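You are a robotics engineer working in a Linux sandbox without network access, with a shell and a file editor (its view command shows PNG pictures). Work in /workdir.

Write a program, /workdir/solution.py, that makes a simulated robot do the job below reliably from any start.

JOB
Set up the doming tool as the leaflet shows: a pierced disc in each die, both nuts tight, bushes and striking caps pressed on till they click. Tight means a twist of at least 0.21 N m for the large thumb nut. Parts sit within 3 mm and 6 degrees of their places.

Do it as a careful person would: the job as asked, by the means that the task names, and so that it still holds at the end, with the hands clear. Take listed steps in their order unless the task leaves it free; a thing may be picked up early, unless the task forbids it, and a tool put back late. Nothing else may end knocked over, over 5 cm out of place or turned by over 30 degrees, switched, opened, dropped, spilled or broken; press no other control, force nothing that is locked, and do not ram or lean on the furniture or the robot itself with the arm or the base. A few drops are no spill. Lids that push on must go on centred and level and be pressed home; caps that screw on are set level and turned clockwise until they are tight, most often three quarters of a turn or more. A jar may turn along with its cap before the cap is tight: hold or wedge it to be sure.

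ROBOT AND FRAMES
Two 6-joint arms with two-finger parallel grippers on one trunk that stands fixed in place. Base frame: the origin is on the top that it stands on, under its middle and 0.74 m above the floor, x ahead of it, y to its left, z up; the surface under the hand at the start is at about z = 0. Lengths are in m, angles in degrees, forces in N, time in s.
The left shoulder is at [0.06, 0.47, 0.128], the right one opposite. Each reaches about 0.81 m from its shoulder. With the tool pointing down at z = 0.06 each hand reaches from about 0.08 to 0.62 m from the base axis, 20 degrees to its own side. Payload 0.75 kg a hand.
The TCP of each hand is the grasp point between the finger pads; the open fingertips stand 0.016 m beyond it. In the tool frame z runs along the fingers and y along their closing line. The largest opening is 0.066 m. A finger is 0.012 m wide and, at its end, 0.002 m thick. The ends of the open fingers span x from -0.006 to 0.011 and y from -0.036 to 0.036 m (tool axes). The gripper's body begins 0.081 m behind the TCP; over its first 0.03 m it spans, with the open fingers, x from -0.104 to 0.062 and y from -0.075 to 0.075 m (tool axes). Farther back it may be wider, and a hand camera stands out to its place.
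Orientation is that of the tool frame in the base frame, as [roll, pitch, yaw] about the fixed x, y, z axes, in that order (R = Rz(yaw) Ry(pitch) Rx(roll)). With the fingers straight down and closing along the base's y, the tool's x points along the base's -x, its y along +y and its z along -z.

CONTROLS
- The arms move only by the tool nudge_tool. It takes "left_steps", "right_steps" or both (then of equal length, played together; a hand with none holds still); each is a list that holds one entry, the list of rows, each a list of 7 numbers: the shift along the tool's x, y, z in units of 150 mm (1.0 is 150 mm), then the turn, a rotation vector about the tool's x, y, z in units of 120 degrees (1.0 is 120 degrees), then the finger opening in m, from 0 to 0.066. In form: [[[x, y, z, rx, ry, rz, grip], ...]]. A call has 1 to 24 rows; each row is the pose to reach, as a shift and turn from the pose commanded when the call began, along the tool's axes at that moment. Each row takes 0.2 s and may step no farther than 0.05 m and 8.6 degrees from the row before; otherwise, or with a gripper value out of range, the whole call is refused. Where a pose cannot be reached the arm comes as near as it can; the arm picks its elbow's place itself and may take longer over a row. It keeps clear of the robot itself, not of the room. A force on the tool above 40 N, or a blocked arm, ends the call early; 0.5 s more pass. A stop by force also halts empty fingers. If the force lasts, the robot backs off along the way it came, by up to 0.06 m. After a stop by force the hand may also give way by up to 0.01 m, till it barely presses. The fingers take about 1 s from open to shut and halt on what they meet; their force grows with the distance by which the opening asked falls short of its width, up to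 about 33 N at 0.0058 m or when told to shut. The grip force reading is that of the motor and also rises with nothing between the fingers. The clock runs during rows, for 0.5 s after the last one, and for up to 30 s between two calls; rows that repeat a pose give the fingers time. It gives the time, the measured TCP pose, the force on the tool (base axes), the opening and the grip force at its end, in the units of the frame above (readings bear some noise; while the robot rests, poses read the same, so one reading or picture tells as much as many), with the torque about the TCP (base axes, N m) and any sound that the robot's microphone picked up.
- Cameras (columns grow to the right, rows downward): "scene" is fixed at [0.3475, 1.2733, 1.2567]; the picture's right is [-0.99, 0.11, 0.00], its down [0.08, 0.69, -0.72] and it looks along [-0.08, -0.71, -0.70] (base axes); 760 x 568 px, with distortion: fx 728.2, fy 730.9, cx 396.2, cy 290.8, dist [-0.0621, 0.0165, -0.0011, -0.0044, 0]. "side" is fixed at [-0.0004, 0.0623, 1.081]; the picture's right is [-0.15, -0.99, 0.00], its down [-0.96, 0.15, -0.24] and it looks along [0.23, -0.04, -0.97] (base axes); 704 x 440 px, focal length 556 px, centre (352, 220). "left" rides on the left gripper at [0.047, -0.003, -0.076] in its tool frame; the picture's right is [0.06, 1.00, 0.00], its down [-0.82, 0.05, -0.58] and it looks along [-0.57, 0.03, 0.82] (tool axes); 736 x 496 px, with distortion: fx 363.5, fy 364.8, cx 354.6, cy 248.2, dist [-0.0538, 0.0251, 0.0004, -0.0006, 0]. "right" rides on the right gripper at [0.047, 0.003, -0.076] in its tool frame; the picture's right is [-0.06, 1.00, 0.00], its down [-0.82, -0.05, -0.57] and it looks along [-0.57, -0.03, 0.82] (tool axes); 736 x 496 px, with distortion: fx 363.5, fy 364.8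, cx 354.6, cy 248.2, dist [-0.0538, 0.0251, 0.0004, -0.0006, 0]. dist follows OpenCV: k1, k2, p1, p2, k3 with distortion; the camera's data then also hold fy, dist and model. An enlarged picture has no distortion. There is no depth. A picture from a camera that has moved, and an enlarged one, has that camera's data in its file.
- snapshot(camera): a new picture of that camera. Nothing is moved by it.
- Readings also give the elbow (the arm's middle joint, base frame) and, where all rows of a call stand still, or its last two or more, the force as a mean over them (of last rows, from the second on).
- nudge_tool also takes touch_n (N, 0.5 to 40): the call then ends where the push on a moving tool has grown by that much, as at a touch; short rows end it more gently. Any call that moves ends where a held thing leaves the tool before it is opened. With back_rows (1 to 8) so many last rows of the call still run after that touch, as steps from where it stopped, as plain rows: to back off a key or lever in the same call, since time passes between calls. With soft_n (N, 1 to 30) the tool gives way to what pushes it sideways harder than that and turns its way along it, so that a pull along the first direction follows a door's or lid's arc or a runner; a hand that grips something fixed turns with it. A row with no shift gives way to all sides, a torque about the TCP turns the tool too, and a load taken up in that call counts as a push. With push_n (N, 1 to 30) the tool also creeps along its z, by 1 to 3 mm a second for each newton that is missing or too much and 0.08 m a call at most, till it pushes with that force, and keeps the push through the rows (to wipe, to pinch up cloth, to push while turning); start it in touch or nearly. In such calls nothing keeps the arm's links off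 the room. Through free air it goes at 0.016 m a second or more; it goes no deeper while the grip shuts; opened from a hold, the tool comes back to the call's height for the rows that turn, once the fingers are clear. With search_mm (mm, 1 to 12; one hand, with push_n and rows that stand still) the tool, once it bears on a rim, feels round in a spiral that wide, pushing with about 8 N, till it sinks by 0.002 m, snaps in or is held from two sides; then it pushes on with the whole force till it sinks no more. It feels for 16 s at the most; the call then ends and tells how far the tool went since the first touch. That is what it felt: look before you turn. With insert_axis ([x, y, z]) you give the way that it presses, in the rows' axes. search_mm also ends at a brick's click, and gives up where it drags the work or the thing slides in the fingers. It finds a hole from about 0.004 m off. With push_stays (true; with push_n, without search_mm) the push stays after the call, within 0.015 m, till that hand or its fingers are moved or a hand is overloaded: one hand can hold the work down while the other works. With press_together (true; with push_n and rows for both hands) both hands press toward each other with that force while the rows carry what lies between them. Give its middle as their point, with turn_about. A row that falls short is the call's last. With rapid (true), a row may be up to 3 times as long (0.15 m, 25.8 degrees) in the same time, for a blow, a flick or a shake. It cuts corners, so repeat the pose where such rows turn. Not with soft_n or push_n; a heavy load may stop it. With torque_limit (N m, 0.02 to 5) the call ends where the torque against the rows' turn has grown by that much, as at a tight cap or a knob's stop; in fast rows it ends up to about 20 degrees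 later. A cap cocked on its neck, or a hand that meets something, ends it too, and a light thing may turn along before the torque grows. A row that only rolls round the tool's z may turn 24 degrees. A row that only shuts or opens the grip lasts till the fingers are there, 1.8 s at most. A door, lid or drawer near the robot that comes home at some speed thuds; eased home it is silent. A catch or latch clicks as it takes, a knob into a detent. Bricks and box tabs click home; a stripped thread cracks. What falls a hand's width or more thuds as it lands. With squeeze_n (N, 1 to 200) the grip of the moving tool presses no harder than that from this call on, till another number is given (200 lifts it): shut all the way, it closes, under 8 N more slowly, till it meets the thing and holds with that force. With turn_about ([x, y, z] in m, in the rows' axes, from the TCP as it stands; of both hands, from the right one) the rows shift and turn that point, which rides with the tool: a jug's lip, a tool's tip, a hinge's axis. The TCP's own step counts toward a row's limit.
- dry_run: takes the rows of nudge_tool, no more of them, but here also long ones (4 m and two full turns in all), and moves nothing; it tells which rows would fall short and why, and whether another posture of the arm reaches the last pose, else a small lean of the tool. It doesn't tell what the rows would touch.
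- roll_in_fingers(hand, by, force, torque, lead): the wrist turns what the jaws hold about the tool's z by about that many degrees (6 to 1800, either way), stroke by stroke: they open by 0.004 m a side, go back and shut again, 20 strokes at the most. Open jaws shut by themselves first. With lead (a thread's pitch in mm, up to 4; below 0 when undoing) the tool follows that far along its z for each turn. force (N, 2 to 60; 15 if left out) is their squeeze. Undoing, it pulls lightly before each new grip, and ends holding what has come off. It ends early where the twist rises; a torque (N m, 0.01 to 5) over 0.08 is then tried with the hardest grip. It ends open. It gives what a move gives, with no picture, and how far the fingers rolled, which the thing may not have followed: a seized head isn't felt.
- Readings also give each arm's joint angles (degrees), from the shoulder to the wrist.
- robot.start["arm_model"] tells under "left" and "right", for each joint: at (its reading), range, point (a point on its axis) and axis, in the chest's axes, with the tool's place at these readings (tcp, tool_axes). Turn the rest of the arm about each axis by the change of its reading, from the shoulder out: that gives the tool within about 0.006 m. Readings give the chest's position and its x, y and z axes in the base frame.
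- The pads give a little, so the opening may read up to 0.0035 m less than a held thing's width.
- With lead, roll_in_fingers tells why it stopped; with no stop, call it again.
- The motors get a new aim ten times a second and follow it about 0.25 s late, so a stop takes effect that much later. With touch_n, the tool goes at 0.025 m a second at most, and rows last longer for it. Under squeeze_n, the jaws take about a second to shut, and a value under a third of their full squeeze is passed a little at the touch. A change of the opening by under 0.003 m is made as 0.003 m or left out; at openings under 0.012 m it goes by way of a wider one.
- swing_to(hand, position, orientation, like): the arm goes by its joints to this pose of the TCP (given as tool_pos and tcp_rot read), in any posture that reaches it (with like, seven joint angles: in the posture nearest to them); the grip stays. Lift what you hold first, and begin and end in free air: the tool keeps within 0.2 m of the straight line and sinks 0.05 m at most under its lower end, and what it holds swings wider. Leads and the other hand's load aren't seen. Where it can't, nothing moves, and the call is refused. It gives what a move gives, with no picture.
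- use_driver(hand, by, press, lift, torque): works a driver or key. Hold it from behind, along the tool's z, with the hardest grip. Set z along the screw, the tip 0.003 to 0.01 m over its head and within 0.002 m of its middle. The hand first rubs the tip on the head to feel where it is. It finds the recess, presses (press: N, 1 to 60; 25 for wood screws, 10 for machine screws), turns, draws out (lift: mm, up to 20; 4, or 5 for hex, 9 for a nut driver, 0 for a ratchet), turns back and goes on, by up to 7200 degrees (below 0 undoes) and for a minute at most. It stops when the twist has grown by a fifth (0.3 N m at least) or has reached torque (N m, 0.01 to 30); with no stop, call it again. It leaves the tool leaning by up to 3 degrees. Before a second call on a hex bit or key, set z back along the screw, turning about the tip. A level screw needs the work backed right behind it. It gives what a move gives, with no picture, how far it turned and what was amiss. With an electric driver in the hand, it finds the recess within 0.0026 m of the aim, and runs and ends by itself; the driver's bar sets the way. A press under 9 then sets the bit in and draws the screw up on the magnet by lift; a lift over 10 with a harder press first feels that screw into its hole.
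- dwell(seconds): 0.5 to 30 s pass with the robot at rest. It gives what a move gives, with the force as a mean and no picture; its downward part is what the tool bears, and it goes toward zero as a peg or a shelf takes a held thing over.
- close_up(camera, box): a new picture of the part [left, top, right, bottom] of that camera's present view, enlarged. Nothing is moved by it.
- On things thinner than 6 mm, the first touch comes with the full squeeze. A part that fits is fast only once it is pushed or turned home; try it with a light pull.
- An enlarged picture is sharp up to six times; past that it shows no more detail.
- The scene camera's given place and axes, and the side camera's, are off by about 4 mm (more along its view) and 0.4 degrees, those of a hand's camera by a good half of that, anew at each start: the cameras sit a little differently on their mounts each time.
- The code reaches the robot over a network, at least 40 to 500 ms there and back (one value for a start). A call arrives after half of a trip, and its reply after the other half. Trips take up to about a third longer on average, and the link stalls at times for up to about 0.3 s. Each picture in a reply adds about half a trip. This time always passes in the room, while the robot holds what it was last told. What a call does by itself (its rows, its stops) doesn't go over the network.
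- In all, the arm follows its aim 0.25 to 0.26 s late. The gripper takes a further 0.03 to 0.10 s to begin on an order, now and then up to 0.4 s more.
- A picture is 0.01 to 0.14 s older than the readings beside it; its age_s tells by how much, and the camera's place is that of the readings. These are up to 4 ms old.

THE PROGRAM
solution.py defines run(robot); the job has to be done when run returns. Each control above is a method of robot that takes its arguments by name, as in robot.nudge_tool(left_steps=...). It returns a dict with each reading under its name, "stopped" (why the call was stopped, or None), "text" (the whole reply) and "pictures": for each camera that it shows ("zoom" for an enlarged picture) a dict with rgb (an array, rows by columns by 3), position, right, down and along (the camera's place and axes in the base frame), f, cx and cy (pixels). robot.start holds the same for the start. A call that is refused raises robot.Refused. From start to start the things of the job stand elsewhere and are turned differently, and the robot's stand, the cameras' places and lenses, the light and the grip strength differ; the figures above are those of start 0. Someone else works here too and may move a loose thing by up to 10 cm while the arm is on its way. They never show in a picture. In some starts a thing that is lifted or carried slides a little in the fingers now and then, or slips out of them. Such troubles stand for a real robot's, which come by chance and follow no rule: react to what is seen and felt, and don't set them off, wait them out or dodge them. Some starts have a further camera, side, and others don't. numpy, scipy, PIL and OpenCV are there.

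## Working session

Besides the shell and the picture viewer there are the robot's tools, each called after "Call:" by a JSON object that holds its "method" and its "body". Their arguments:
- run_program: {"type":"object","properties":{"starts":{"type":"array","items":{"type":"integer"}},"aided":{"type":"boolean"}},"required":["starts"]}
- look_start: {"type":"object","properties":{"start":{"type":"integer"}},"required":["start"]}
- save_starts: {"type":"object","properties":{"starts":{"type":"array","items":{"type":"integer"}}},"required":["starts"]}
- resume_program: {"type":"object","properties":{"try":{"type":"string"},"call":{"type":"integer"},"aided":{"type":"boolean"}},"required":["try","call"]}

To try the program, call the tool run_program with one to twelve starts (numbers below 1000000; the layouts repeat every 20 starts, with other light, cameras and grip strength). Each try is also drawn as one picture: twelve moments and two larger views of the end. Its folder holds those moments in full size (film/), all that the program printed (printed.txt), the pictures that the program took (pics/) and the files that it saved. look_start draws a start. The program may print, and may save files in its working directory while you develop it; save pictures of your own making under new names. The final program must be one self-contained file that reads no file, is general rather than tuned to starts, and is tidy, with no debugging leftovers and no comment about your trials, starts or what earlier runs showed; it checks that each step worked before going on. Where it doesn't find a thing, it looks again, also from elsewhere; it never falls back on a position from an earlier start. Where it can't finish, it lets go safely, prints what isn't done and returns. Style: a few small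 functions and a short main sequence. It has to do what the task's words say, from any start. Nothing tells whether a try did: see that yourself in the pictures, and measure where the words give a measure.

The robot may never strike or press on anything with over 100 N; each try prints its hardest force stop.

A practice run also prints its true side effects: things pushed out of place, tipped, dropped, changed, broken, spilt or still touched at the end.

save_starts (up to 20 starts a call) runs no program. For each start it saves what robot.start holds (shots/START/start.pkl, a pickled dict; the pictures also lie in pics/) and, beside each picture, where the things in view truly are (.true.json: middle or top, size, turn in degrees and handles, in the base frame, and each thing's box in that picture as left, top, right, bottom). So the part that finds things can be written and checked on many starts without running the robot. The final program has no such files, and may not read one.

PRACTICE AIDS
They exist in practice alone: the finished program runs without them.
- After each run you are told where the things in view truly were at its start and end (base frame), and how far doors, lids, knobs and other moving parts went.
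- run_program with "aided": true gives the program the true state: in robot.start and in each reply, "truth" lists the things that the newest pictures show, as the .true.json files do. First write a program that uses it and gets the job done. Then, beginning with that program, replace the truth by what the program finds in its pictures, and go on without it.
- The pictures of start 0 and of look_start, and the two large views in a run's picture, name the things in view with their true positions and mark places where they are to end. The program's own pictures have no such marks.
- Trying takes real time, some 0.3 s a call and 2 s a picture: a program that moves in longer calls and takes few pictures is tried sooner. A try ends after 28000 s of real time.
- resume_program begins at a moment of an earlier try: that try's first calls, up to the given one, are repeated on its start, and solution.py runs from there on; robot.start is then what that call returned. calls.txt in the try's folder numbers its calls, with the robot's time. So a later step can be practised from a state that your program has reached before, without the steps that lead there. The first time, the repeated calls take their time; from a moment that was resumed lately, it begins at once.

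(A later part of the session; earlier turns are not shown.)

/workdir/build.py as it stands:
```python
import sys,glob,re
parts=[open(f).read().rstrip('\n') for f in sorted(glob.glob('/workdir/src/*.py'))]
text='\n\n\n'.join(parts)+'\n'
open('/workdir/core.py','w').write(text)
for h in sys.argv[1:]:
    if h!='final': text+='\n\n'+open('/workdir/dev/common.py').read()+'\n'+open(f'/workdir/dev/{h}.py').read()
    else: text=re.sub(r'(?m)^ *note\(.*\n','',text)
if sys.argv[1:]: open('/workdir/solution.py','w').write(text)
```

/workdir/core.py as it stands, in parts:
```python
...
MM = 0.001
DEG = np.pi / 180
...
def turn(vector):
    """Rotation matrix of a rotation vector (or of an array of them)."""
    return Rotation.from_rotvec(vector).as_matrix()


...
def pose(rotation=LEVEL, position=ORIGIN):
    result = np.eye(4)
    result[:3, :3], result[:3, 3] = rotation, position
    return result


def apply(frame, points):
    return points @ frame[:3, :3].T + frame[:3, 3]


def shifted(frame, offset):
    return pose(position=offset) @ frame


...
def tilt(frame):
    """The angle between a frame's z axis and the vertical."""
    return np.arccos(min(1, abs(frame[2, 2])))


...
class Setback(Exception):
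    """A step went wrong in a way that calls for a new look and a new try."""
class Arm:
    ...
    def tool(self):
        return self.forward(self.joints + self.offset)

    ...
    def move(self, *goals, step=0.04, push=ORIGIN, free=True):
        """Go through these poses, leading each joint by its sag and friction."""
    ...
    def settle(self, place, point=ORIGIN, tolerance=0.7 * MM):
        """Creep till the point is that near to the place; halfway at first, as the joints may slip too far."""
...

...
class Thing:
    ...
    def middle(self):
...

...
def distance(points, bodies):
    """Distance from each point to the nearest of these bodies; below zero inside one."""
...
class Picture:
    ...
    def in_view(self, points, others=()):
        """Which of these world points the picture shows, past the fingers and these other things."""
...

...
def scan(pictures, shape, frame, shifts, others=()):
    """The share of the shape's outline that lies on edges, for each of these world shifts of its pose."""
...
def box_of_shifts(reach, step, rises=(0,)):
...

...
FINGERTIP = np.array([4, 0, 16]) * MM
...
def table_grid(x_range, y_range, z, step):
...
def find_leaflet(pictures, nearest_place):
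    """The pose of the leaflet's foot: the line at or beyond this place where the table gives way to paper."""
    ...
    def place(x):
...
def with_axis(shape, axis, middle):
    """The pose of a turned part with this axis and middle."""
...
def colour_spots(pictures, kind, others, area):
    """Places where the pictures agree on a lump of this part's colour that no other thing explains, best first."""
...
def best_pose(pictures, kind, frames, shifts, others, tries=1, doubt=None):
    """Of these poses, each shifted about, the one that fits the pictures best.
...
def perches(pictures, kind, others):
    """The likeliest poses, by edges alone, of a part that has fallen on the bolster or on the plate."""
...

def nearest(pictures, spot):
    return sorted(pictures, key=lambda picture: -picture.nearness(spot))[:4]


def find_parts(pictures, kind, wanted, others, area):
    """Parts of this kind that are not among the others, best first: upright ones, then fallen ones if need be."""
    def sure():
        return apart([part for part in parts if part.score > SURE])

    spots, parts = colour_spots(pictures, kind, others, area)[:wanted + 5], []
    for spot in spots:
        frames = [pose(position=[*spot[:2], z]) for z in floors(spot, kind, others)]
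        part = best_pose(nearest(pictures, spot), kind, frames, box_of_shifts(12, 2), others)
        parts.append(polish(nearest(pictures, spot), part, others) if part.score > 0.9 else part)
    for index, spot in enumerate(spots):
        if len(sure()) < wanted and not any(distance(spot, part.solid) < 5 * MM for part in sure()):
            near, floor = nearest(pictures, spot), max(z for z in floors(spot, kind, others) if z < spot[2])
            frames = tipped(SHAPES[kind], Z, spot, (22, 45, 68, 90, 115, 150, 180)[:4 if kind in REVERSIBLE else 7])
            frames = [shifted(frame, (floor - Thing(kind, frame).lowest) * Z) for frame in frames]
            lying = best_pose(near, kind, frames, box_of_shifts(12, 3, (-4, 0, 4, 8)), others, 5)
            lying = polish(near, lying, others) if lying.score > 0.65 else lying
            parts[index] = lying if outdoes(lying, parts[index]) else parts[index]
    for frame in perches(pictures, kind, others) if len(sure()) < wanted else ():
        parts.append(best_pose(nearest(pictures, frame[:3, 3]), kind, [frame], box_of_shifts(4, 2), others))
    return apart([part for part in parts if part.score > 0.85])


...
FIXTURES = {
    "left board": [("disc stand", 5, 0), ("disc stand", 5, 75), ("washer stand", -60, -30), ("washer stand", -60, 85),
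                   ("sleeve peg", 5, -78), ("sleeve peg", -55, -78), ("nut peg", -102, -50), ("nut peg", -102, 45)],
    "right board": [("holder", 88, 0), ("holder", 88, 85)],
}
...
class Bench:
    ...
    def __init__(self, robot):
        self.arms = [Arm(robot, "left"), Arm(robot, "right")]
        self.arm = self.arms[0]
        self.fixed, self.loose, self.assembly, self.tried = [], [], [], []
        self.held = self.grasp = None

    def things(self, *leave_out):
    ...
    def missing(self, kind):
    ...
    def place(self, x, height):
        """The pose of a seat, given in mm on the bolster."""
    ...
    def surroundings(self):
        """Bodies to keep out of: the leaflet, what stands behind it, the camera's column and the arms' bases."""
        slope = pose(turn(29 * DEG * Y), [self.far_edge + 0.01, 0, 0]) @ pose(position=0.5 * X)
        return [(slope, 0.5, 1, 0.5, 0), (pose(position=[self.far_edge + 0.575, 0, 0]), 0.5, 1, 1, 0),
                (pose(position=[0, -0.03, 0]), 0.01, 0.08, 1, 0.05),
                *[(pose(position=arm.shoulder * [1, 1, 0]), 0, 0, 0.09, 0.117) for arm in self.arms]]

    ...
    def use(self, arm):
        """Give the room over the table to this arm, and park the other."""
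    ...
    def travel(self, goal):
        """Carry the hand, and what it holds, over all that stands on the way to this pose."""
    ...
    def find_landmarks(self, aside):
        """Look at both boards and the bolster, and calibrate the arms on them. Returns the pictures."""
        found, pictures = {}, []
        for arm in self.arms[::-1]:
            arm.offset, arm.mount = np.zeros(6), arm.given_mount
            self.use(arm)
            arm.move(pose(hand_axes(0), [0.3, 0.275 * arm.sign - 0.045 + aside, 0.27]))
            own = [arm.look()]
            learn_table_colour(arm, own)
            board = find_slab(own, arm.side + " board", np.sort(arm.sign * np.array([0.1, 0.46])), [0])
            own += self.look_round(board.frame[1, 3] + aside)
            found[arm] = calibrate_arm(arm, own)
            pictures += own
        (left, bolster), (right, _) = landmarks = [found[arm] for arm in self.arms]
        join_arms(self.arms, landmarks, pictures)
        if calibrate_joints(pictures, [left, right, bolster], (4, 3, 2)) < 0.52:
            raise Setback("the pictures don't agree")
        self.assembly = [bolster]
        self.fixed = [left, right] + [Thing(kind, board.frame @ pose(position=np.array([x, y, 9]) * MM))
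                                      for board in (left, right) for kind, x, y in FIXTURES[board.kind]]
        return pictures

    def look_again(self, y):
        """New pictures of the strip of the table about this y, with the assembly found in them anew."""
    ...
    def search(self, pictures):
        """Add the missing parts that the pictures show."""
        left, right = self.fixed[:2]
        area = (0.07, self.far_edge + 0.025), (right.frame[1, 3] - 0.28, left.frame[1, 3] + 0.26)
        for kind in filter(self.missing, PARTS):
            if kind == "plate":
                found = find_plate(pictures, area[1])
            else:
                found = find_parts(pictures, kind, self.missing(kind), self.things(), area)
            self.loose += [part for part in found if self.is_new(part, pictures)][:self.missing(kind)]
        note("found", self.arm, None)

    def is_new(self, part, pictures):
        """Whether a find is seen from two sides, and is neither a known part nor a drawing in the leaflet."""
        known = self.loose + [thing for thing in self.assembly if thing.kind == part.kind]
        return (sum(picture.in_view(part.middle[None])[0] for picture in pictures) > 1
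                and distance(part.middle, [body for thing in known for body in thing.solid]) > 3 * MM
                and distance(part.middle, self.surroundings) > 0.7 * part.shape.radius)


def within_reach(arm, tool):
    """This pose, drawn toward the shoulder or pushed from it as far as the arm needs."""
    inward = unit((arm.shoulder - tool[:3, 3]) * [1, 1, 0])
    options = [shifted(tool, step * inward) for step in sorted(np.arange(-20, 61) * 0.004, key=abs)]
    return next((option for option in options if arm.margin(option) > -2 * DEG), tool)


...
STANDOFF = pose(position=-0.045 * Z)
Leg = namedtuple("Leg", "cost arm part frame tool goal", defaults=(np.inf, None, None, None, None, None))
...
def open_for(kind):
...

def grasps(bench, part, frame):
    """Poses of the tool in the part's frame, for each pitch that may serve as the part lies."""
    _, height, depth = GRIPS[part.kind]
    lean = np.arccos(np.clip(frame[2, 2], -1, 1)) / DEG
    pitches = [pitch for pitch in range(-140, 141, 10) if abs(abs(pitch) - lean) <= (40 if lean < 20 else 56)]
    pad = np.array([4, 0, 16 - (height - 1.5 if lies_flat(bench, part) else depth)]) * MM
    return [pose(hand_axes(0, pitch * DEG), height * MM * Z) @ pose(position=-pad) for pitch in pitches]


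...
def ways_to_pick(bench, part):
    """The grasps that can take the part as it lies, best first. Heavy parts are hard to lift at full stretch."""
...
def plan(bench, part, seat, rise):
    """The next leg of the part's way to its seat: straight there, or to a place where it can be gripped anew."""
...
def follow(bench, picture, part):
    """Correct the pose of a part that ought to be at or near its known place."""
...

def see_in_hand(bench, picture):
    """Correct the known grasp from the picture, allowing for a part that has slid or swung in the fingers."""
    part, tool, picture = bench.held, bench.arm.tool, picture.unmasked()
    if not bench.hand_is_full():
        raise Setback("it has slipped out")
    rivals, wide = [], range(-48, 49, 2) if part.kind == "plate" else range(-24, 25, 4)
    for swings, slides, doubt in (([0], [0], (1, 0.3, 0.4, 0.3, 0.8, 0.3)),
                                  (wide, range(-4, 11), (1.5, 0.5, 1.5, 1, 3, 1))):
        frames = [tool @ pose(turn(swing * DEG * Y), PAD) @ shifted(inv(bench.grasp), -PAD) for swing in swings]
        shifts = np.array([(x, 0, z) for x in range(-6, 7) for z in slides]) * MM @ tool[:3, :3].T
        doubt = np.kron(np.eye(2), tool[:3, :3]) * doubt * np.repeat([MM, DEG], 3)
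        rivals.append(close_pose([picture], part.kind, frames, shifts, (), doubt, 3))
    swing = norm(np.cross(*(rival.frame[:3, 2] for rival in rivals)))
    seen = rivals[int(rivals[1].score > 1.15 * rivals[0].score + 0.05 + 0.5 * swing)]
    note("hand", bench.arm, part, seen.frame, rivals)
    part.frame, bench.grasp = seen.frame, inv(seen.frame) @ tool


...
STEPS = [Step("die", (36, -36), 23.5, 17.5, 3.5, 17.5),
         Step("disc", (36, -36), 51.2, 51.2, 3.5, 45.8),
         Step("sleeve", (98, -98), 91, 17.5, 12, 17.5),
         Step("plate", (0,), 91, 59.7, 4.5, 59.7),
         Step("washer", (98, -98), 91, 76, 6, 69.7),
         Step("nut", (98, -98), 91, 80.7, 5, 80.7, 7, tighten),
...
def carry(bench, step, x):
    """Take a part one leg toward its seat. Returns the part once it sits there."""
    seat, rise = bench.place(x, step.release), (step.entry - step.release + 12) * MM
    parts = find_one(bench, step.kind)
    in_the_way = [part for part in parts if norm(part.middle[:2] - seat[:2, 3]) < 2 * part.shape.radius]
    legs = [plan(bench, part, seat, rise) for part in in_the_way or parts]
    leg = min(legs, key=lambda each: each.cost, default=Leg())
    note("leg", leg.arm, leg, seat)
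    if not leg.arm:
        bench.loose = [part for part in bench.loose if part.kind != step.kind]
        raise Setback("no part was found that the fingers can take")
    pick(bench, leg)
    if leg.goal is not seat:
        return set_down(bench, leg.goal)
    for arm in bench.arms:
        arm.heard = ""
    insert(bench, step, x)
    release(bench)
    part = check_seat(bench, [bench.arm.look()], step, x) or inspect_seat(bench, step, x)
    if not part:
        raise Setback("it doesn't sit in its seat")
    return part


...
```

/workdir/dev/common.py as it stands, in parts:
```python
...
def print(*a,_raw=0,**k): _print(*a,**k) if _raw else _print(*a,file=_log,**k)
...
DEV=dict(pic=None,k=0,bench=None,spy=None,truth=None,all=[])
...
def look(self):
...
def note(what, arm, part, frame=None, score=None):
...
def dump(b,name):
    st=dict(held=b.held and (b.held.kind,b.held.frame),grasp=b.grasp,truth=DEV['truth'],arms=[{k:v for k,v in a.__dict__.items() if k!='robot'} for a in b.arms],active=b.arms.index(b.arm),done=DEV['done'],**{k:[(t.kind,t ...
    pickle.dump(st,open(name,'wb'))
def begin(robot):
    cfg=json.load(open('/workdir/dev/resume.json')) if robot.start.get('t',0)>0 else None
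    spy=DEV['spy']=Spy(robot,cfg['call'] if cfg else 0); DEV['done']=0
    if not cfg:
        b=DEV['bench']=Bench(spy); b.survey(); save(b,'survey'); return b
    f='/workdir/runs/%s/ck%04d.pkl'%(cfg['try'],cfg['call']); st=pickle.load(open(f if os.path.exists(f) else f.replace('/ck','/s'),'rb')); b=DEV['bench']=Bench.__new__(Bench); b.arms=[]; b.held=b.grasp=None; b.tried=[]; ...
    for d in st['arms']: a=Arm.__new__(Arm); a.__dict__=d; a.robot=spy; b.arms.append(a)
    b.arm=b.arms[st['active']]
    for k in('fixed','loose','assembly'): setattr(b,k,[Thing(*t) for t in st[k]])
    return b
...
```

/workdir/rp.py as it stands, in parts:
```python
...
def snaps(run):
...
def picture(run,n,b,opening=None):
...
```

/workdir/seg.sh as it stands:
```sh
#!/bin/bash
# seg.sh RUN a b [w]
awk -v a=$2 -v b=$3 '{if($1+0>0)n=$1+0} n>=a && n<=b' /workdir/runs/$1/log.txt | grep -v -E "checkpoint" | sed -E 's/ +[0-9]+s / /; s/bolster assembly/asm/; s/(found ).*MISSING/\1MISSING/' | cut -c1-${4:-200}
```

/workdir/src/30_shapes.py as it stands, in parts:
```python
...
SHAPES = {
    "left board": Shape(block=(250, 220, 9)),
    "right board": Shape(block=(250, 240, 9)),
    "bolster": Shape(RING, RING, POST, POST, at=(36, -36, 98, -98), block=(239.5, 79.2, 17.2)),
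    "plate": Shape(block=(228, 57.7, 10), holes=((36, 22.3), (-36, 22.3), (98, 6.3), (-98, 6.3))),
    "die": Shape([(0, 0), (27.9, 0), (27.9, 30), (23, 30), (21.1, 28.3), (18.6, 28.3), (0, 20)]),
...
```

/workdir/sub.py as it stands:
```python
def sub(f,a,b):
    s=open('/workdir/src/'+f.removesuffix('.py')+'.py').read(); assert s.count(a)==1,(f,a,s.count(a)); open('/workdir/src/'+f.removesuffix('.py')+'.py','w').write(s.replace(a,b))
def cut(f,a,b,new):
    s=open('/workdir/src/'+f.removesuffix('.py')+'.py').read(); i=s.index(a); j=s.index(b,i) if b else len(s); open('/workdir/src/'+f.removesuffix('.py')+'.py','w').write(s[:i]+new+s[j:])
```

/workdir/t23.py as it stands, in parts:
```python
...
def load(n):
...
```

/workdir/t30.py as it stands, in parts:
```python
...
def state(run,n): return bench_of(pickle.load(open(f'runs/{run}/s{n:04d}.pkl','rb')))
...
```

View /workdir/v/a.png

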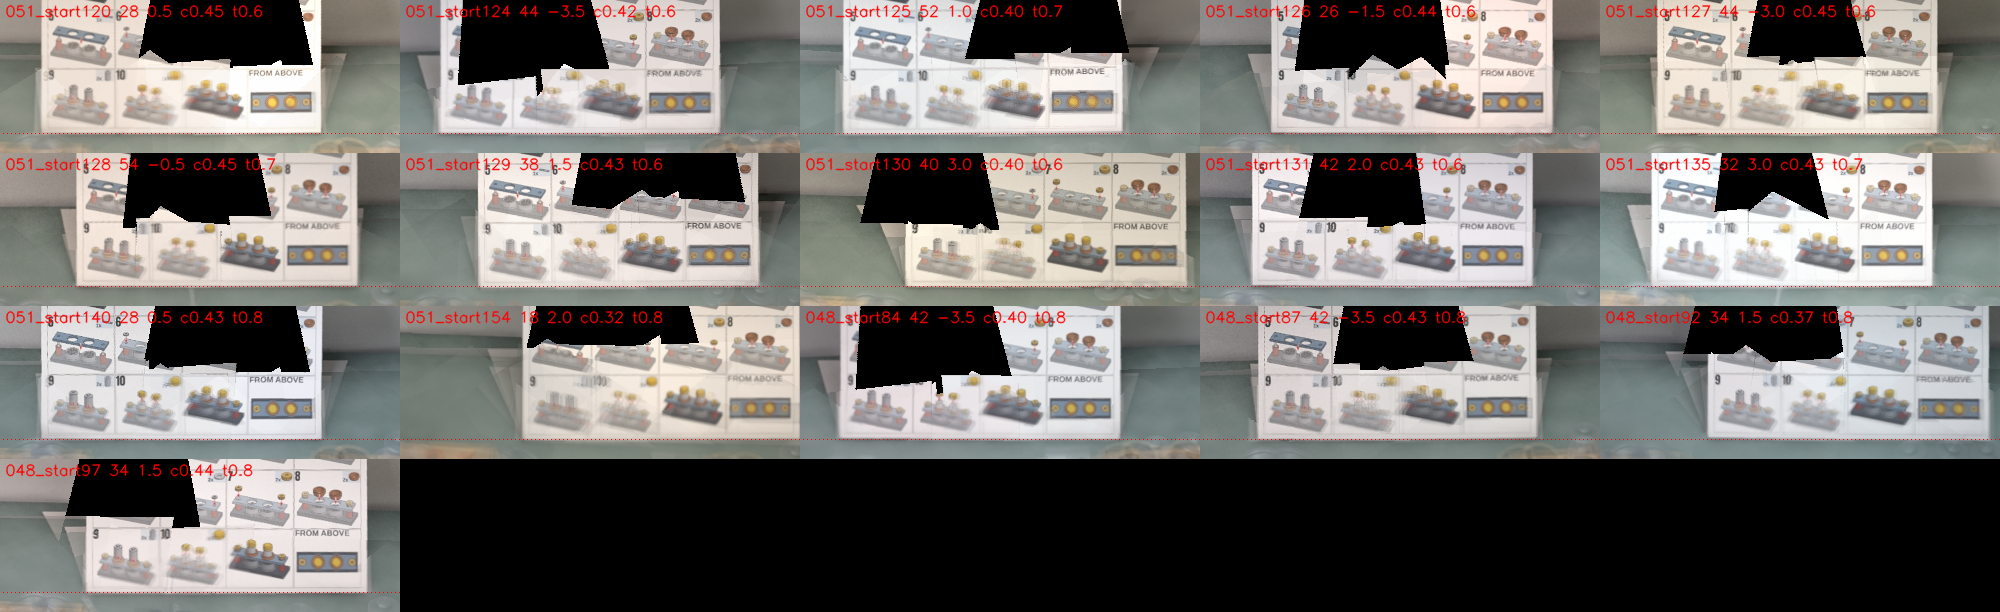

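```bash
cd /workdir; cat > e1.py <<'E'
from sub import *
sub('70_bench','''        self.held = self.grasp = None
''','''        self.held = self.grasp = self.leaflet = None
''')
cut('70_bench','''        slope = pose(turn(29''','''                (pose(position=[0, -0.03''','''        slope = self.leaflet @ pose(turn(29 * DEG * Y)) @ pose(position=0.5 * X)
        return [(slope, 0.5, 1, 0.5, 0), (shifted(self.leaflet, 0.565 * X), 0.5, 1, 1, 0),
''')
sub('70_bench','''                                      for board in (left, right) for kind, x, y in FIXTURES[board.kind]]
''','''                                      for board in (left, right) for kind, x, y in FIXTURES[board.kind]]
        self.leaflet = find_leaflet(pictures, np.array([self.far_edge + 0.01, (left.middle + right.middle)[1] / 2, 0]))
''')
sub('70_bench','''(0.07, self.far_edge + 0.025), (right''','''(0.07, self.leaflet[0, 3] + 0.005), (right''')
E
python3 e1.py; python3 build.py >/dev/null; cat > t38.py <<'E'
from t30 import *
def with_leaflet(run,b):
    b0=ck(run,40); P=[picture(run,n,b0) for n in sorted(snaps(run))[:14]]
    b.leaflet=find_leaflet(P,np.array([b.far_edge+0.01,(b.fixed[0].middle+b.fixed[1].middle)[1]/2,0])); return b
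if __name__=='__main__':
    run='051_start131'
    b=with_leaflet(run,state(run,739)); print(b.leaflet[:3,3]/MM)
    ends=[739,759,775,791,806,822,838,854,870,890,906,944,960,1014]; A=sorted(snaps(run))
    for e in ends:
        S=[n for n in A if n<=e][-6:]
        P=[picture(run,n,b) for n in S]
        left,right=b.fixed[:2]
        area = (0.07, b.leaflet[0,3]+0.005), (right.frame[1, 3] - 0.28, left.frame[1, 3] + 0.26)
        print(S[-1],b.arm.side,(colour_spots(P,'punch',b.things(),area)[:6]/MM).round().astype(int).tolist())
        for t in find_parts(P,'punch',1,b.things(),area):
            print('  ',t.middle/MM,t.frame[:3,2].round(2),'%.2f'%t.score,b.is_new(t,P),'%.1f'%(distance(t.middle,b.surroundings)/MM))
            if e==739 and b.is_new(t,P): pickle.dump(t.frame,open('v/pf.pkl','wb'))
E
python3 t38.py
```

```text
[509.44 -95.08   0.  ]
739 right [[474, -182, 57], [510, -214, 3], [514, 54, 39], [514, -38, 33], [494, -122, 63], [70, 6, 75]]
   [ 513.19 -113.95   24.04] [ 0.44  0.8  -0.41] 0.91 False 9.0
759 right [[462, -158, 63], [486, -162, 33], [462, -118, 87], [514, 66, 39], [490, -206, 33], [514, -218, 3]]
   [ 496.55 -189.67   18.06] [-0.    1.   -0.01] 1.06 True 22.9
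775 left [[502, 82, 45], [514, 50, 21], [514, -22, 39], [514, -50, 21], [462, -70, 87], [482, -138, 45]]
   [ 481.95 -146.14   36.81] [-0.4   0.58  0.71] 1.02 False 43.4
   [515.72  94.69  15.31] [-0.08  1.    0.06] 0.91 False -3.9
791 right [[142, -446, 21], [478, -214, 57], [514, -42, 33], [514, -162, 3], [466, -138, 87], [94, -114, 87]]
   [504.39 -40.06  32.07] [ 0.46 -0.65 -0.6 ] 0.92 True 18.3
806 left [[510, -34, 39], [482, -134, 69], [474, 54, 57], [514, 98, 33], [514, 42, 15], [486, -206, 27]]
   [511.26  53.4   21.33] [ 0.36  0.86 -0.36] 0.98 False 4.2
   [518.71 -29.56  15.97] [ 0.38 -0.83 -0.4 ] 0.95 False -2.4
   [ 490.99 -201.76   26.16] [ 0.36 -0.78 -0.51] 0.93 False 32.1
   [514.33 107.71  29.11] [-0.46  0.   -0.89] 0.89 False 3.6
822 right [[514, -38, 39], [514, -166, 3], [470, -194, 57], [498, -214, 9], [514, 66, 39], [506, -130, 57]]
   [ 496.52 -197.88   16.56] [-0.02 -1.    0.02] 1.08 True 22.5
   [ 521.89 -119.35   15.25] [ 0.   -1.    0.03] 0.88 False -2.8
838 left [[130, 406, 33], [514, 86, 33], [86, 98, 87], [514, -10, 33], [498, -246, 3], [490, -230, 15]]
   [ 505.87 -228.26   36.93] [ 0.32 -0.8  -0.51] 1.23 False 25.1
   [512.65  -8.3   24.07] [-0.18 -0.91  0.36] 1.05 False 6.2
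   [124.16 412.01  23.98] [-0.75 -0.51 -0.43] 0.95 False -30.7
   [515.21 102.7   14.92] [-0.08  1.    0.03] 0.87 False -3.8
854 right [[90, -386, 3], [134, -430, 3], [138, -498, 3], [478, -226, 57], [506, -178, 3], [458, -290, 87]]
   [ 494.42 -189.31   17.93] [-0.08  1.    0.04] 1.08 True 24.7
870 right [[142, -454, 21], [478, -214, 57], [514, -46, 33], [514, -158, 3], [466, -142, 87], [70, -378, 3]]
   [501.43 -50.61  38.21] [ 0.56  0.02 -0.83] 0.96 True 24.2
   [  60.43 -385.36   13.12] [-1.    0.   -0.01] 0.94 False -32.2
890 right [[462, -162, 63], [490, -202, 33], [514, 66, 39], [514, -182, 3], [462, -118, 87], [498, -26, 45]]
   [ 497.42 -189.84   17.23] [ 0.    1.   -0.02] 1.06 True 21.8
   [517.66 -30.55  17.57] [ 0.37 -0.84 -0.4 ] 0.86 False -0.6
906 left [[514, 90, 33], [514, -26, 39], [514, -50, 21], [514, 50, 21], [462, -70, 81], [486, -138, 39]]
   [ 483.53 -146.38   33.86] [-0.16  0.94  0.29] 1.06 False 40.6
   [508.67  61.98  22.45] [ 0.42 -0.83 -0.36] 0.86 False 6.8
944 right [[466, -166, 63], [482, -162, 39], [490, -202, 33], [514, -214, 3], [514, 70, 39], [462, -114, 87]]
   [ 497.24 -190.07   16.79] [ 0.    1.   -0.04] 0.99 True 21.7
960 left [[514, 86, 33], [514, -26, 39], [514, -50, 21], [514, 46, 15], [462, -70, 81], [482, -134, 45]]
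   [ 481.94 -144.52   36.89] [-0.4   0.58  0.71] 1.04 False 43.4
   [517.11  58.19  15.23] [ 0.07 -1.   -0.06] 0.91 False -4.0
1014 left [[514, 86, 33], [514, -50, 21], [514, -22, 39], [514, 50, 21], [462, -70, 81], [482, -130, 45]]
   [ 479.59 -137.92   41.17] [-0.39  0.59  0.7 ] 1.07 False 47.4
   [509.75  58.15  21.65] [ 0.64 -0.51 -0.57] 0.90 False 5.6
```

```bash
cd /workdir; cat > e1.py <<'E'
from sub import *
sub('70_bench','''(0.07, self.leaflet[0, 3] + 0.005), (right''','''(0.07, self.leaflet[0, 3] - 0.015), (right''')
sub('70_bench','''self.missing(kind), self.things(), area)''','''self.missing(kind), self.things(), area, self.leaflet)''')
sub('70_bench','''                and distance(part.middle, self.surroundings) > 0.7 * part.shape.radius)''','''                and distance(part.middle, self.surroundings) > 0.7 * part.shape.radius
                and distance(apply(part.frame, part.shape.flesh), self.surroundings[:1]).min() > 0)''')
sub('60_find','''def nearest(pictures, spot):''','''def rolled_away(pictures, kind, leaflet, others):
    """The likeliest poses, by edges alone, of a part that has rolled against the leaflet's foot."""
    shape, scored = SHAPES[kind], []
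    shifts = table_grid((-0.004, 0.005), (-0.01, 0.01), 0, 0.002).reshape(-1, 3) @ leaflet[:3, :3].T
    for y, way in product(np.arange(-0.3, 0.31, 0.02), (1, -1)):
        frame = with_axis(shape, way * leaflet[:3, 1], apply(leaflet, np.array([-0.7 * shape.radius, y, shape.radius])))
        scores = scan(nearest(pictures, frame[:3, 3]), shape, frame, shifts, others)
        scored.append((scores.max(), shifted(frame, shifts[scores.argmax()])))
    return [frame for _, frame in sorted(scored, key=lambda pair: -pair[0])[:2]]


def nearest(pictures, spot):''')
sub('60_find','''wanted, others, area):
    """Parts''','''wanted, others, area, leaflet):
    """Parts''')
sub('60_find','''    for frame in perches(pictures, kind, others) if len(sure()) < wanted else ():
        parts.append(best_pose(nearest(pictures, frame[:3, 3]), kind, [frame], box_of_shifts(4, 2), others))
''','''    if len(sure()) < wanted:
        for frame in perches(pictures, kind, others) + rolled_away(pictures, kind, leaflet, others):
            parts.append(best_pose(nearest(pictures, frame[:3, 3]), kind, [frame], box_of_shifts(4, 2), others))
''')
E
python3 e1.py; python3 build.py >/dev/null; sed -i "s/b.leaflet\[0,3\]+0.005/b.leaflet[0,3]-0.015/; s/b.things(),area):/b.things(),area,b.leaflet):/" t38.py; time python3 t38.py; grep -n "flesh" src/30_shapes.py
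```

```text
[509.44 -95.08   0.  ]
739 right [[494, -210, 21], [474, -178, 57], [494, 50, 51], [494, -42, 51], [70, 6, 75], [490, -122, 69]]
   [ 498.56 -198.17   16.12] [ 0.03 -1.   -0.  ] 1.18 True 20.5
   [ 510.   -133.71   27.68] [ 0.61  0.55 -0.57] 0.90 False 14.1
759 right [[494, -214, 21], [462, -162, 63], [494, -178, 15], [462, -118, 87], [494, 58, 51], [494, -30, 45]]
   [ 496.86 -189.96   17.82] [ 0.    1.   -0.02] 1.06 True 22.5
775 left [[458, -70, 87], [494, 82, 51], [494, -38, 51], [494, -18, 57], [494, -182, 21], [486, -150, 39]]
   [ 499.34 -167.26   35.04] [0.14 0.27 0.95] 1.06 False 28.0
   [ 497.92 -205.45   18.01] [ 0.03 -0.99  0.11] 1.00 False 22.2
791 right [[142, -446, 21], [494, -202, 15], [466, -138, 87], [494, -66, 51], [94, -114, 87], [70, -90, 75]]
   [ 496.28 -188.96   16.49] [-0.03  1.    0.  ] 1.10 True 22.4
   [505.29 -49.23  30.95] [ 0.21  0.91 -0.36] 0.87 False 17.2
806 left [[494, -34, 51], [494, -226, 9], [470, 58, 63], [494, 42, 33], [478, -130, 75], [494, -134, 63]]
   [ 497.   -190.06   16.59] [-0.03  1.   -0.01] 1.30 False 21.8
   [508.12  49.72  23.85] [ 0.34 -0.9  -0.28] 0.93 False 8.3
   [512.05 -34.81  23.29] [ 0.3  -0.92 -0.26] 0.87 False 7.2
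   [ 512.52 -111.33   27.35] [ 0.38  0.76 -0.53] 0.87 False 11.1
822 right [[494, -214, 15], [494, -166, 21], [494, -50, 51], [474, -26, 87], [494, 46, 51], [118, -382, 51]]
   [ 496.32 -189.22   16.84] [-0.03  1.    0.01] 1.13 True 22.5
   [ 111.   -390.88   28.73] [-0.44 -0.15 -0.89] 1.01 False -22.7
   [494.97  61.31  34.45] [ 0.4   0.84 -0.37] 0.88 True 24.6
838 left [[130, 406, 33], [494, 90, 51], [86, 98, 87], [494, -234, 9], [478, -198, 33], [458, -158, 57]]
   [ 504.99 -226.54   37.53] [ 0.31 -0.8  -0.52] 1.27 False 26.1
   [124.16 412.01  23.98] [-0.75 -0.51 -0.43] 0.95 False -30.7
854 right [[90, -386, 3], [134, -430, 3], [138, -498, 3], [494, -186, 15], [470, -238, 63], [462, -286, 81]]
   [ 494.16 -193.7    18.45] [-0.03  1.   -0.01] 1.08 True 25.3
870 right [[494, -202, 15], [142, -454, 21], [466, -142, 87], [70, -378, 3], [494, -66, 51], [94, -118, 87]]
   [ 496.17 -189.19   16.62] [-0.03  1.    0.  ] 1.13 True 22.5
   [  60.43 -385.36   13.12] [-1.    0.   -0.01] 0.94 False -32.2
   [502.18 -52.69  37.06] [ 0.54  0.32 -0.78] 0.90 True 23.0
890 right [[494, -210, 21], [462, -162, 63], [494, -178, 15], [462, -118, 87], [494, 58, 51], [494, -22, 51]]
   [ 497.23 -189.17   17.48] [-0.03  1.    0.01] 1.09 True 22.0
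906 left [[494, 82, 51], [462, -70, 81], [494, -34, 51], [494, -18, 57], [494, -166, 21], [86, 70, 81]]
   [ 488.74 -166.19   31.89] [-0.43  0.37  0.83] 1.17 False 35.7
944 right [[494, -210, 21], [494, -182, 15], [462, -162, 63], [466, -118, 81], [494, 58, 51], [494, -30, 45]]
   [ 496.89 -197.15   16.92] [ 0.03 -1.   -0.01] 1.04 True 22.3
960 left [[494, 78, 51], [458, -66, 87], [494, -38, 51], [494, -14, 57], [494, -174, 21], [482, -134, 45]]
   [ 487.82 -163.29   33.56] [ 0.3   0.35 -0.89] 1.14 False 37.3
   [ 497.47 -204.04   18.47] [ 0.03 -1.    0.09] 1.06 False 22.7
1014 left [[494, 82, 51], [462, -70, 81], [494, -38, 51], [494, -18, 57], [494, -170, 21], [486, -142, 39]]
   [ 497.58 -202.93   17.66] [ 0.03 -1.    0.06] 1.10 False 22.2
   [ 479.96 -140.1    40.61] [-0.39  0.58  0.71] 1.09 False 46.8
30:            self.flesh = self.edges[0] * [0.9, 0.9, 0] + self.height * Z
33:            self.flesh = np.vstack([round_edge(0, r, z, (0, 0))[0, ::3] for r, z in core])
real	1m33.820s
user	1m34.581s
sys	0m0.532s
```

```bash
cd /workdir; cat > e1.py <<'E'
from sub import *
cut('70_bench','''    def is_new(self''','''def within_reach''','''    def is_new(self, part, pictures):
        """Whether a find is seen from two sides, and is neither a known part nor a drawing in the leaflet."""
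        known = self.loose + [thing for thing in self.assembly if thing.kind == part.kind]
        off_leaflet = distance(apply(part.frame, part.shape.flesh), self.surroundings[:1]).min()
        return (sum(picture.in_view(part.middle[None])[0] for picture in pictures) > 1
                and distance(part.middle, [body for thing in known for body in thing.solid]) > 3 * MM
                and distance(part.middle, self.surroundings) > 0.7 * part.shape.radius
                and off_leaflet > (0 if part.score > 1 else 0.02))


''')
E
python3 e1.py; python3 build.py >/dev/null; cat > t40.py <<'E'
from t38 import *
run='051_start131'
b=with_leaflet(run,state(run,739)); L=b.leaflet
step=[s for s in STEPS if s.kind=='punch'][0]
for kind in 'punch','sleeve':
  step=[s for s in STEPS if s.kind==kind][0]; r=SHAPES[kind].radius
  for y in (-0.18,-0.095,0,0.1,0.18):
    for way in 1,-1:
      for off in (0.59*r+0.0045,0.59*r):
        part=Thing(kind,with_axis(SHAPES[kind],way*L[:3,1],apply(L,np.array([-off,y,r])))); loose=b.loose; b.loose=loose+[part]
        W=ways_to_pick(b,part); leg=plan(b,part,b.place(step.xs[1],step.release),(step.entry-step.release+12)*MM) if W else Leg(); b.loose=loose
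        print(kind,y,way,round(off/MM),len(W),'%.1f'%W[0].cost if W else '', '%.1f %s tilt %.0f line %.0f'%(leg.cost,leg.arm.side,tilt(leg.tool)/DEG,np.arcsin(leg.tool[2,1])/DEG) if leg.arm else 'none')
E
time python3 t40.py
```

```text
punch -0.18 1 15 2 14.3 23.7 right tilt 17 line -17
punch -0.18 1 11 0  none
punch -0.18 -1 15 0  none
punch -0.18 -1 11 0  none
punch -0.095 1 15 2 13.4 22.8 right tilt 17 line -17
punch -0.095 1 11 0  none
punch -0.095 -1 15 0  none
punch -0.095 -1 11 0  none
punch 0 1 15 2 13.4 22.8 right tilt 17 line -17
punch 0 1 11 0  none
punch 0 -1 15 0  none
punch 0 -1 11 0  none
punch 0.1 1 15 1 16.6 27.7 left tilt 17 line -17
punch 0.1 1 11 0  none
punch 0.1 -1 15 0  none
punch 0.1 -1 11 0  none
punch 0.18 1 15 2 13.4 22.8 left tilt 17 line 17
punch 0.18 1 11 0  none
punch 0.18 -1 15 0  none
punch 0.18 -1 11 0  none
sleeve -0.18 1 11 0  none
sleeve -0.18 1 7 0  none
sleeve -0.18 -1 11 0  none
sleeve -0.18 -1 7 0  none
sleeve -0.095 1 11 0  none
sleeve -0.095 1 7 0  none
sleeve -0.095 -1 11 0  none
sleeve -0.095 -1 7 0  none
sleeve 0 1 11 0  none
sleeve 0 1 7 0  none
sleeve 0 -1 11 0  none
sleeve 0 -1 7 0  none
sleeve 0.1 1 11 0  none
sleeve 0.1 1 7 0  none
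sleeve 0.1 -1 11 0  none
sleeve 0.1 -1 7 0  none
sleeve 0.18 1 11 0  none
sleeve 0.18 1 7 0  none
sleeve 0.18 -1 11 0  none
sleeve 0.18 -1 7 0  none
real	0m11.518s
user	0m11.536s
sys	0m0.163s
```

```bash
cd /workdir; grep -n "def both_fingers" -A6 src/30_shapes.py; grep -n "def hand_axes" -A5 src/10_geometry.py; cat > e1.py <<'E'
from sub import *
sub('80_handle','''def see_in_hand(bench, picture):''','''def roll_clear(bench, part):
    """Draw a part out from the leaflet's foot, with a fingertip behind its shoulder, and find it anew."""
    away, radius = -bench.leaflet[:3, 0], part.shape.radius
    bench.loose.remove(part)
    ways = ways_to_pick(bench, Thing(part.kind, shifted(part.frame, 0.008 * away + (0.45 * radius + 0.007) * Z)))
    if not ways:
        raise Setback("it is out of reach at the leaflet's foot")
    arm, tool = ways[0].arm, ways[0].tool
    bench.use(arm)
    arm.grip = open_for(part.kind)
    bench.travel(tool @ STANDOFF)
    follow(bench, arm.look(), part)
    tip = FINGERTIP - np.sign(tool[:3, 1] @ away) * arm.opening / 2 * Y
    shoulder = part.middle + radius * (0.45 * Z - away)
    arm.move(shifted(tool, shoulder + 0.012 * Z - apply(tool, tip)), step=0.012)
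    arm.settle(shoulder, tip, 1.2 * MM)
    note("lowered", arm, None, shoulder, tip)
    arm.move(shifted(arm.tool, 0.03 * away), step=0.003, free=False)
    arm.move(shifted(arm.tool, 0.04 * Z), step=0.01)
    bench.search(bench.look_again(part.middle[1]))


def see_in_hand(bench, picture):''')
sub('75_plan','''def grasps(bench, part, frame):''','''def lies_along_leaflet(bench, part):
    """Whether a part has rolled so near to the leaflet's foot that no finger fits behind it."""
    gap = distance(part.middle, bench.surroundings[:1]) - part.shape.radius
    return gap < 8 * MM and abs(part.frame[:3, 2] @ bench.leaflet[:3, 1]) > 0.8


def grasps(bench, part, frame):''')
sub('90_main','''    in_the_way = [part''','''    if parts and all(lies_along_leaflet(bench, part) for part in parts):
        return roll_clear(bench, parts[0])
    in_the_way = [part''')
s=open('dev/common.py').read()
s=s.replace("st=dict(held=","st=dict(leaflet=b.leaflet,held=").replace("b.tried=[]; DEV['done']=st['done']","b.tried=[]; b.leaflet=st['leaflet']; DEV['done']=st['done']")
open('dev/common.py','w').write(s)
s=open('rp.py').read().replace("b.tried=[]\n","b.tried=[]; b.leaflet=st.get('leaflet')\n"); open('rp.py','w').write(s)
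E
python3 e1.py; python3 build.py >/dev/null; cat > t40.py <<'E'
from t38 import *
run='051_start131'
b=with_leaflet(run,state(run,739)); L=b.leaflet
st=pickle.load(open(f'runs/{run}/s0746.pkl','rb')); st['leaflet']=L; print([t[0] for t in st['loose']],st['done'],st['held']); pickle.dump(st,open(f'runs/{run}/s0746.pkl','wb'))
for kind in 'punch','sleeve':
  step=[s for s in STEPS if s.kind==kind][0]; r=SHAPES[kind].radius
  for y in (-0.18,-0.095,0,0.1,0.18):
    for way in 1,-1:
      out=[]
      for off in (0.59*r+0.0045,0.59*r):
        part=Thing(kind,with_axis(SHAPES[kind],way*L[:3,1],apply(L,np.array([-off,y,r]))))
        W=ways_to_pick(b,Thing(kind,shifted(part.frame,-0.008*L[:3,0]+(0.45*r+0.007)*Z)))
        out+=[lies_along_leaflet(b,part),'%.1f %s tilt %.0f line %.0f'%(W[0].cost,W[0].arm.side,tilt(W[0].tool)/DEG,np.arcsin(W[0].tool[2,1])/DEG) if W else 'none']
      for gap in 8,12,20:
        part=Thing(kind,with_axis(SHAPES[kind],way*L[:3,1],apply(L,np.array([-0.59*r-gap*MM/0.875,y,r])))); loose=b.loose; b.loose=loose+[part]
        leg=plan(b,part,b.place(step.xs[1],step.release),(step.entry-step.release+12)*MM); b.loose=loose; out.append('%.1f'%leg.cost)
      print(kind,y,way,*out)
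E
time python3 t40.py
```

```text
125:def both_fingers(points, opening):
126-    """Points given for one finger in mm from its inner face, placed on both fingers at this opening."""
127-    one = points + [0, opening / MM / 2, 0]
128-    return one, one * [1, -1, 1]
129-
130-
131-class Thing:
65:def hand_axes(heading, pitch=0.0):
66-    """Fingers down, hand camera looking toward `heading`, tips swung that way by `pitch`."""
67-    return turn(heading * Z) @ turn((np.pi - pitch) * Y)
['cap', 'cap'] 14 None
punch -0.18 1 True 0.2 right tilt 2 line -2 True 1.2 right tilt 20 line -17 12.7 12.9 23.9
punch -0.18 -1 True 1.0 right tilt 13 line -13 True 0.6 right tilt 13 line -13 11.6 inf inf
punch -0.095 1 True 0.2 right tilt 2 line -2 True 1.0 right tilt 17 line -17 7.8 6.3 5.9
punch -0.095 -1 True 0.6 right tilt 13 line -13 True 0.6 right tilt 13 line -13 10.5 6.9 6.9
punch 0 1 True 0.3 right tilt 10 line -2 True 1.0 right tilt 17 line -17 10.5 10.4 9.4
punch 0 -1 True 0.6 right tilt 13 line -13 True 0.6 right tilt 13 line -13 10.6 6.6 5.3
punch 0.1 1 True 2.9 left tilt 20 line -17 True 3.2 left tilt 20 line -17 10.1 8.8 7.2
punch 0.1 -1 True 3.2 right tilt 16 line 13 True 3.5 right tilt 16 line 13 14.5 9.0 6.8
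punch 0.18 1 True 0.2 left tilt 2 line 2 True 1.0 left tilt 17 line 17 19.8 10.5 9.4
punch 0.18 -1 True 0.6 left tilt 13 line 13 True 0.6 left tilt 13 line 13 inf inf 11.1
sleeve -0.18 1 True 1.2 right tilt 17 line -17 True 1.1 right tilt 17 line -17 39.6 34.6 34.8
sleeve -0.18 -1 True 0.6 right tilt 13 line -13 True 0.6 right tilt 13 line -13 39.5 38.6 inf
sleeve -0.095 1 True 1.0 right tilt 17 line -17 True 1.0 right tilt 17 line -17 38.5 35.0 33.2
sleeve -0.095 -1 True 0.6 right tilt 13 line -13 True 0.6 right tilt 13 line -13 39.4 33.2 29.7
sleeve 0 1 True 1.0 right tilt 17 line -17 True 1.0 right tilt 17 line -17 35.5 34.0 31.1
sleeve 0 -1 True 0.6 right tilt 13 line -13 True 0.6 right tilt 13 line -13 39.4 33.2 28.1
sleeve 0.1 1 True 1.1 left tilt 20 line 17 True 1.2 left tilt 20 line 17 35.3 33.9 31.1
sleeve 0.1 -1 True 0.8 left tilt 16 line 13 True 1.0 left tilt 16 line 13 42.1 35.8 27.8
sleeve 0.18 1 True 1.0 left tilt 17 line 17 True 1.0 left tilt 17 line 17 45.2 inf inf
sleeve 0.18 -1 True 0.6 left tilt 13 line 13 True 0.6 left tilt 13 line 13 47.0 inf inf
real	2m36.601s
user	2m36.590s
sys	0m0.183s
```

```bash
cd /workdir; python3 build.py full; echo '{"try":"051_start131","call":746}' > dev/resume.json; sed -n 745,748p runs/051_start131/calls.txt | cut -c1-150
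```

```text
745 1157.4 s nudge_tool
746 1157.5 s snapshot
747 1166.1 s nudge_tool
748 1167.0 s nudge_tool
```

Call:
{"method": "resume_program", "body": {"try": "051_start131", "call": 746}}

```text
start 131: the program ran to its end; ended at 1357 s after 132 calls; force stops 0; side effects: none; picture: runs/052_start131/film.png
truly, at the start (base frame, m): die bolster middle [0.27, -0.089, 0.046], turned -100.0 degrees; guide plate middle [0.345, -0.455, 0.026], turned 0.0 degrees; cup die middle [0.425, 0.283, 0.024], turned 52.0 degrees; pierced disc middle [0.35, 0.255, 0.024], turned -90.0 degrees; post sleeve middle [0.41, 0.043, 0.011], turned 173.0 degrees; thick washer middle [0.285, 0.265, 0.021], turned -90.0 degrees; doming punch middle [0.443, -0.191, 0.018], turned 0.0 degrees; cup die middle [0.43, 0.128, 0.024], turned -90.0 degrees; pierced disc middle [0.35, 0.18, 0.024], turned -90.0 degrees; post sleeve middle [0.288, 0.071, 0.03], turned -115.0 degrees; thick washer middle [0.285, 0.15, 0.021], turned -90.0 degrees; doming punch middle [0.433, -0.37, 0.044], turned -90.0 degrees; large thumb nut middle [0.235, 0.248, 0.017], turned -59.0 degrees; guide bush middle [0.345, -0.285, 0.02], turned -90.0 degrees; striking cap middle [0.239, -0.307, 0.019], turned 62.0 degrees; large thumb nut middle [0.243, 0.13, 0.017], turned -90.0 degrees
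truly, at the end (base frame, m): die bolster middle [0.27, -0.089, 0.046], turned -100.0 degrees; guide plate middle [0.27, -0.089, 0.065], turned 80.0 degrees; cup die middle [0.277, -0.053, 0.033], turned 41.0 degrees; pierced disc middle [0.263, -0.124, 0.046], turned -101.0 degrees; post sleeve middle [0.252, -0.184, 0.039], turned -22.0 degrees; thick washer middle [0.287, 0.008, 0.072], turned -119.0 degrees; doming punch middle [0.263, -0.124, 0.082], turned 106.0 degrees; cup die middle [0.263, -0.124, 0.033], turned -100.0 degrees; pierced disc middle [0.277, -0.053, 0.046], turned -116.0 degrees; post sleeve middle [0.287, 0.008, 0.039], turned -124.0 degrees; thick washer middle [0.253, -0.185, 0.072], turned -73.0 degrees; doming punch middle [0.276, -0.054, 0.082], turned -85.0 degrees; large thumb nut middle [0.287, 0.008, 0.081], turned -168.0 degrees; guide bush middle [0.276, -0.054, 0.071], turned -56.0 degrees; striking cap middle [0.263, -0.124, 0.12], turned 96.0 degrees; large thumb nut middle [0.253, -0.185, 0.081], turned -104.0 degrees
```

```bash
cd /workdir; ./seg.sh 052_start131 0 2000 200; python3 mp.py 052_start131:760-810 -c4 -w480
```

```text
  759 r asm [-0.1 -0.1 0.3][0.0 -0.0 -0.0] 0.63
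  759 r  found cap[256,-369,17]0.00 cap[234,-307,17]0.00 pun[497,-189,18]T89:1.05 
  763 r punch check [0.2 0.2 -0.7][0.4 0.0 -0.4] 1.10
  766 r  lowered  [-1.0 -0.1 -1.9]2 49.9
  781 r asm [-0.1 0.0 -0.4][0.0 0.0 -0.0] 0.65
  781 r  found cap[256,-369,17]0.00 cap[234,-307,17]0.00 pun[471,-190,17]T92:1.19 
  781 r  leg punch [470.6 -190.5 16.9] lean 92 tool 44 pitch 50 cost 6.1 
  784 r punch check [0.5 -0.0 0.3][0.9 0.2 1.3] 1.25
  788 r punch grip open 35.5 [-3.4 49.8 6.8]
  793 r punch hand [-2.2 0.6 0.1][-0.4 0.3 -0.5] 1.31 1.30 
  793 r asm [-0.8 0.6 0.5][0.0 0.0 -0.0] 0.70
  795 r punch hand [0.1 0.2 -0.1][-0.0 0.0 -0.0] 0.94 0.93 
  795 r asm [-0.1 0.0 0.1][-0.0 0.0 0.0] 0.71
  802 r  lowered  [0.0 -0.0 35.7]-2 [0.4 -0.3 32.1]-1 [-0.0 -0.4 28.0]-0 [-0.3 -0.2 13.7]-1 [0.8 0.5 -0.7]2 35.5
  806 r asm [-0.1 0.4 -0.4][0.0 0.0 0.1] 0.71
  806 r punch seat [0.6 -0.7 -0.2][-0.5 -0.3 -0.0] 1.21
  806 r  bare 0.04
  806 r  leg cap [255.5 -369.5 17.0] lean 1 tool 1 pitch 0 cost 0.0 
  809 r cap check [-0.2 -0.3 -0.9][0.7 -1.5 -0.0] 1.19
  814 r cap grip open 36.3 [2.4 2.5 17.5]
  818 r cap hand [-0.7 0.0 0.3][0.1 1.1 -0.0] 1.08 1.08 
  818 r asm [1.2 -0.9 -0.3][0.0 -0.0 -0.1] 0.69
  820 r cap hand [0.2 0.1 -0.1][0.0 0.5 -0.0] 1.06 1.07 
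  820 r asm [0.0 0.0 -0.0][0.0 -0.0 0.0] 0.71
  827 r  lowered  [0.2 -0.6 8.1]3 [0.3 0.3 5.6]4 [0.6 0.6 4.2]3 [0.4 0.3 2.1]4 [0.4 0.1 1.1]4 [0.3 -0.1 0.2]2 36.3
  831 r asm [-0.4 -0.0 0.1][0.0 -0.0 0.0] 0.73
  831 r cap seat [0.7 0.1 -0.7][0.3 0.5 0.0] 1.23
  831 r  bare 0.25
  834 r cap check [0.9 -0.1 -0.7][-1.0 -0.1 0.1] 1.20
  841 r  press  [0.6 1.3 5.1]18 12.5
   HEARD 842 snap
  842 r  press  [0.6 0.9 4.3]20 12.5
  843 r  leg cap [234.1 -306.7 16.9] lean 3 tool 3 pitch 0 cost 0.0 
  846 r cap check [0.1 -0.2 0.3][0.6 -1.9 -0.1] 1.13
  850 r cap grip open 36.3 [3.7 2.8 18.8]
  854 r cap hand [-1.4 0.0 0.9][0.1 1.2 -0.0] 1.02 1.07 
  854 r asm [0.6 0.4 0.0][-0.0 -0.0 0.1] 0.58
  856 r cap hand [0.0 0.3 0.2][0.0 0.1 -0.0] 1.09 1.08 
  856 r asm [-0.2 -0.2 0.2][-0.0 -0.0 0.1] 0.54
  861 r  lowered  [0.1 0.5 6.6]2 [-0.1 0.2 2.6]3 [0.0 -0.0 -1.3]5 36.3
   HEARD 863 snap
  865 r asm [-0.2 -0.5 0.2][-0.0 -0.0 0.0] 0.63
  865 r cap seat [0.6 0.5 -1.5][-0.7 0.3 0.0] 1.18
  865 r  bare 0.20
  868 r cap check [0.7 0.6 0.2][-1.3 0.2 0.2] 1.21
  875 r  press  [0.3 1.4 5.5]21 12.1
DONE
12
```

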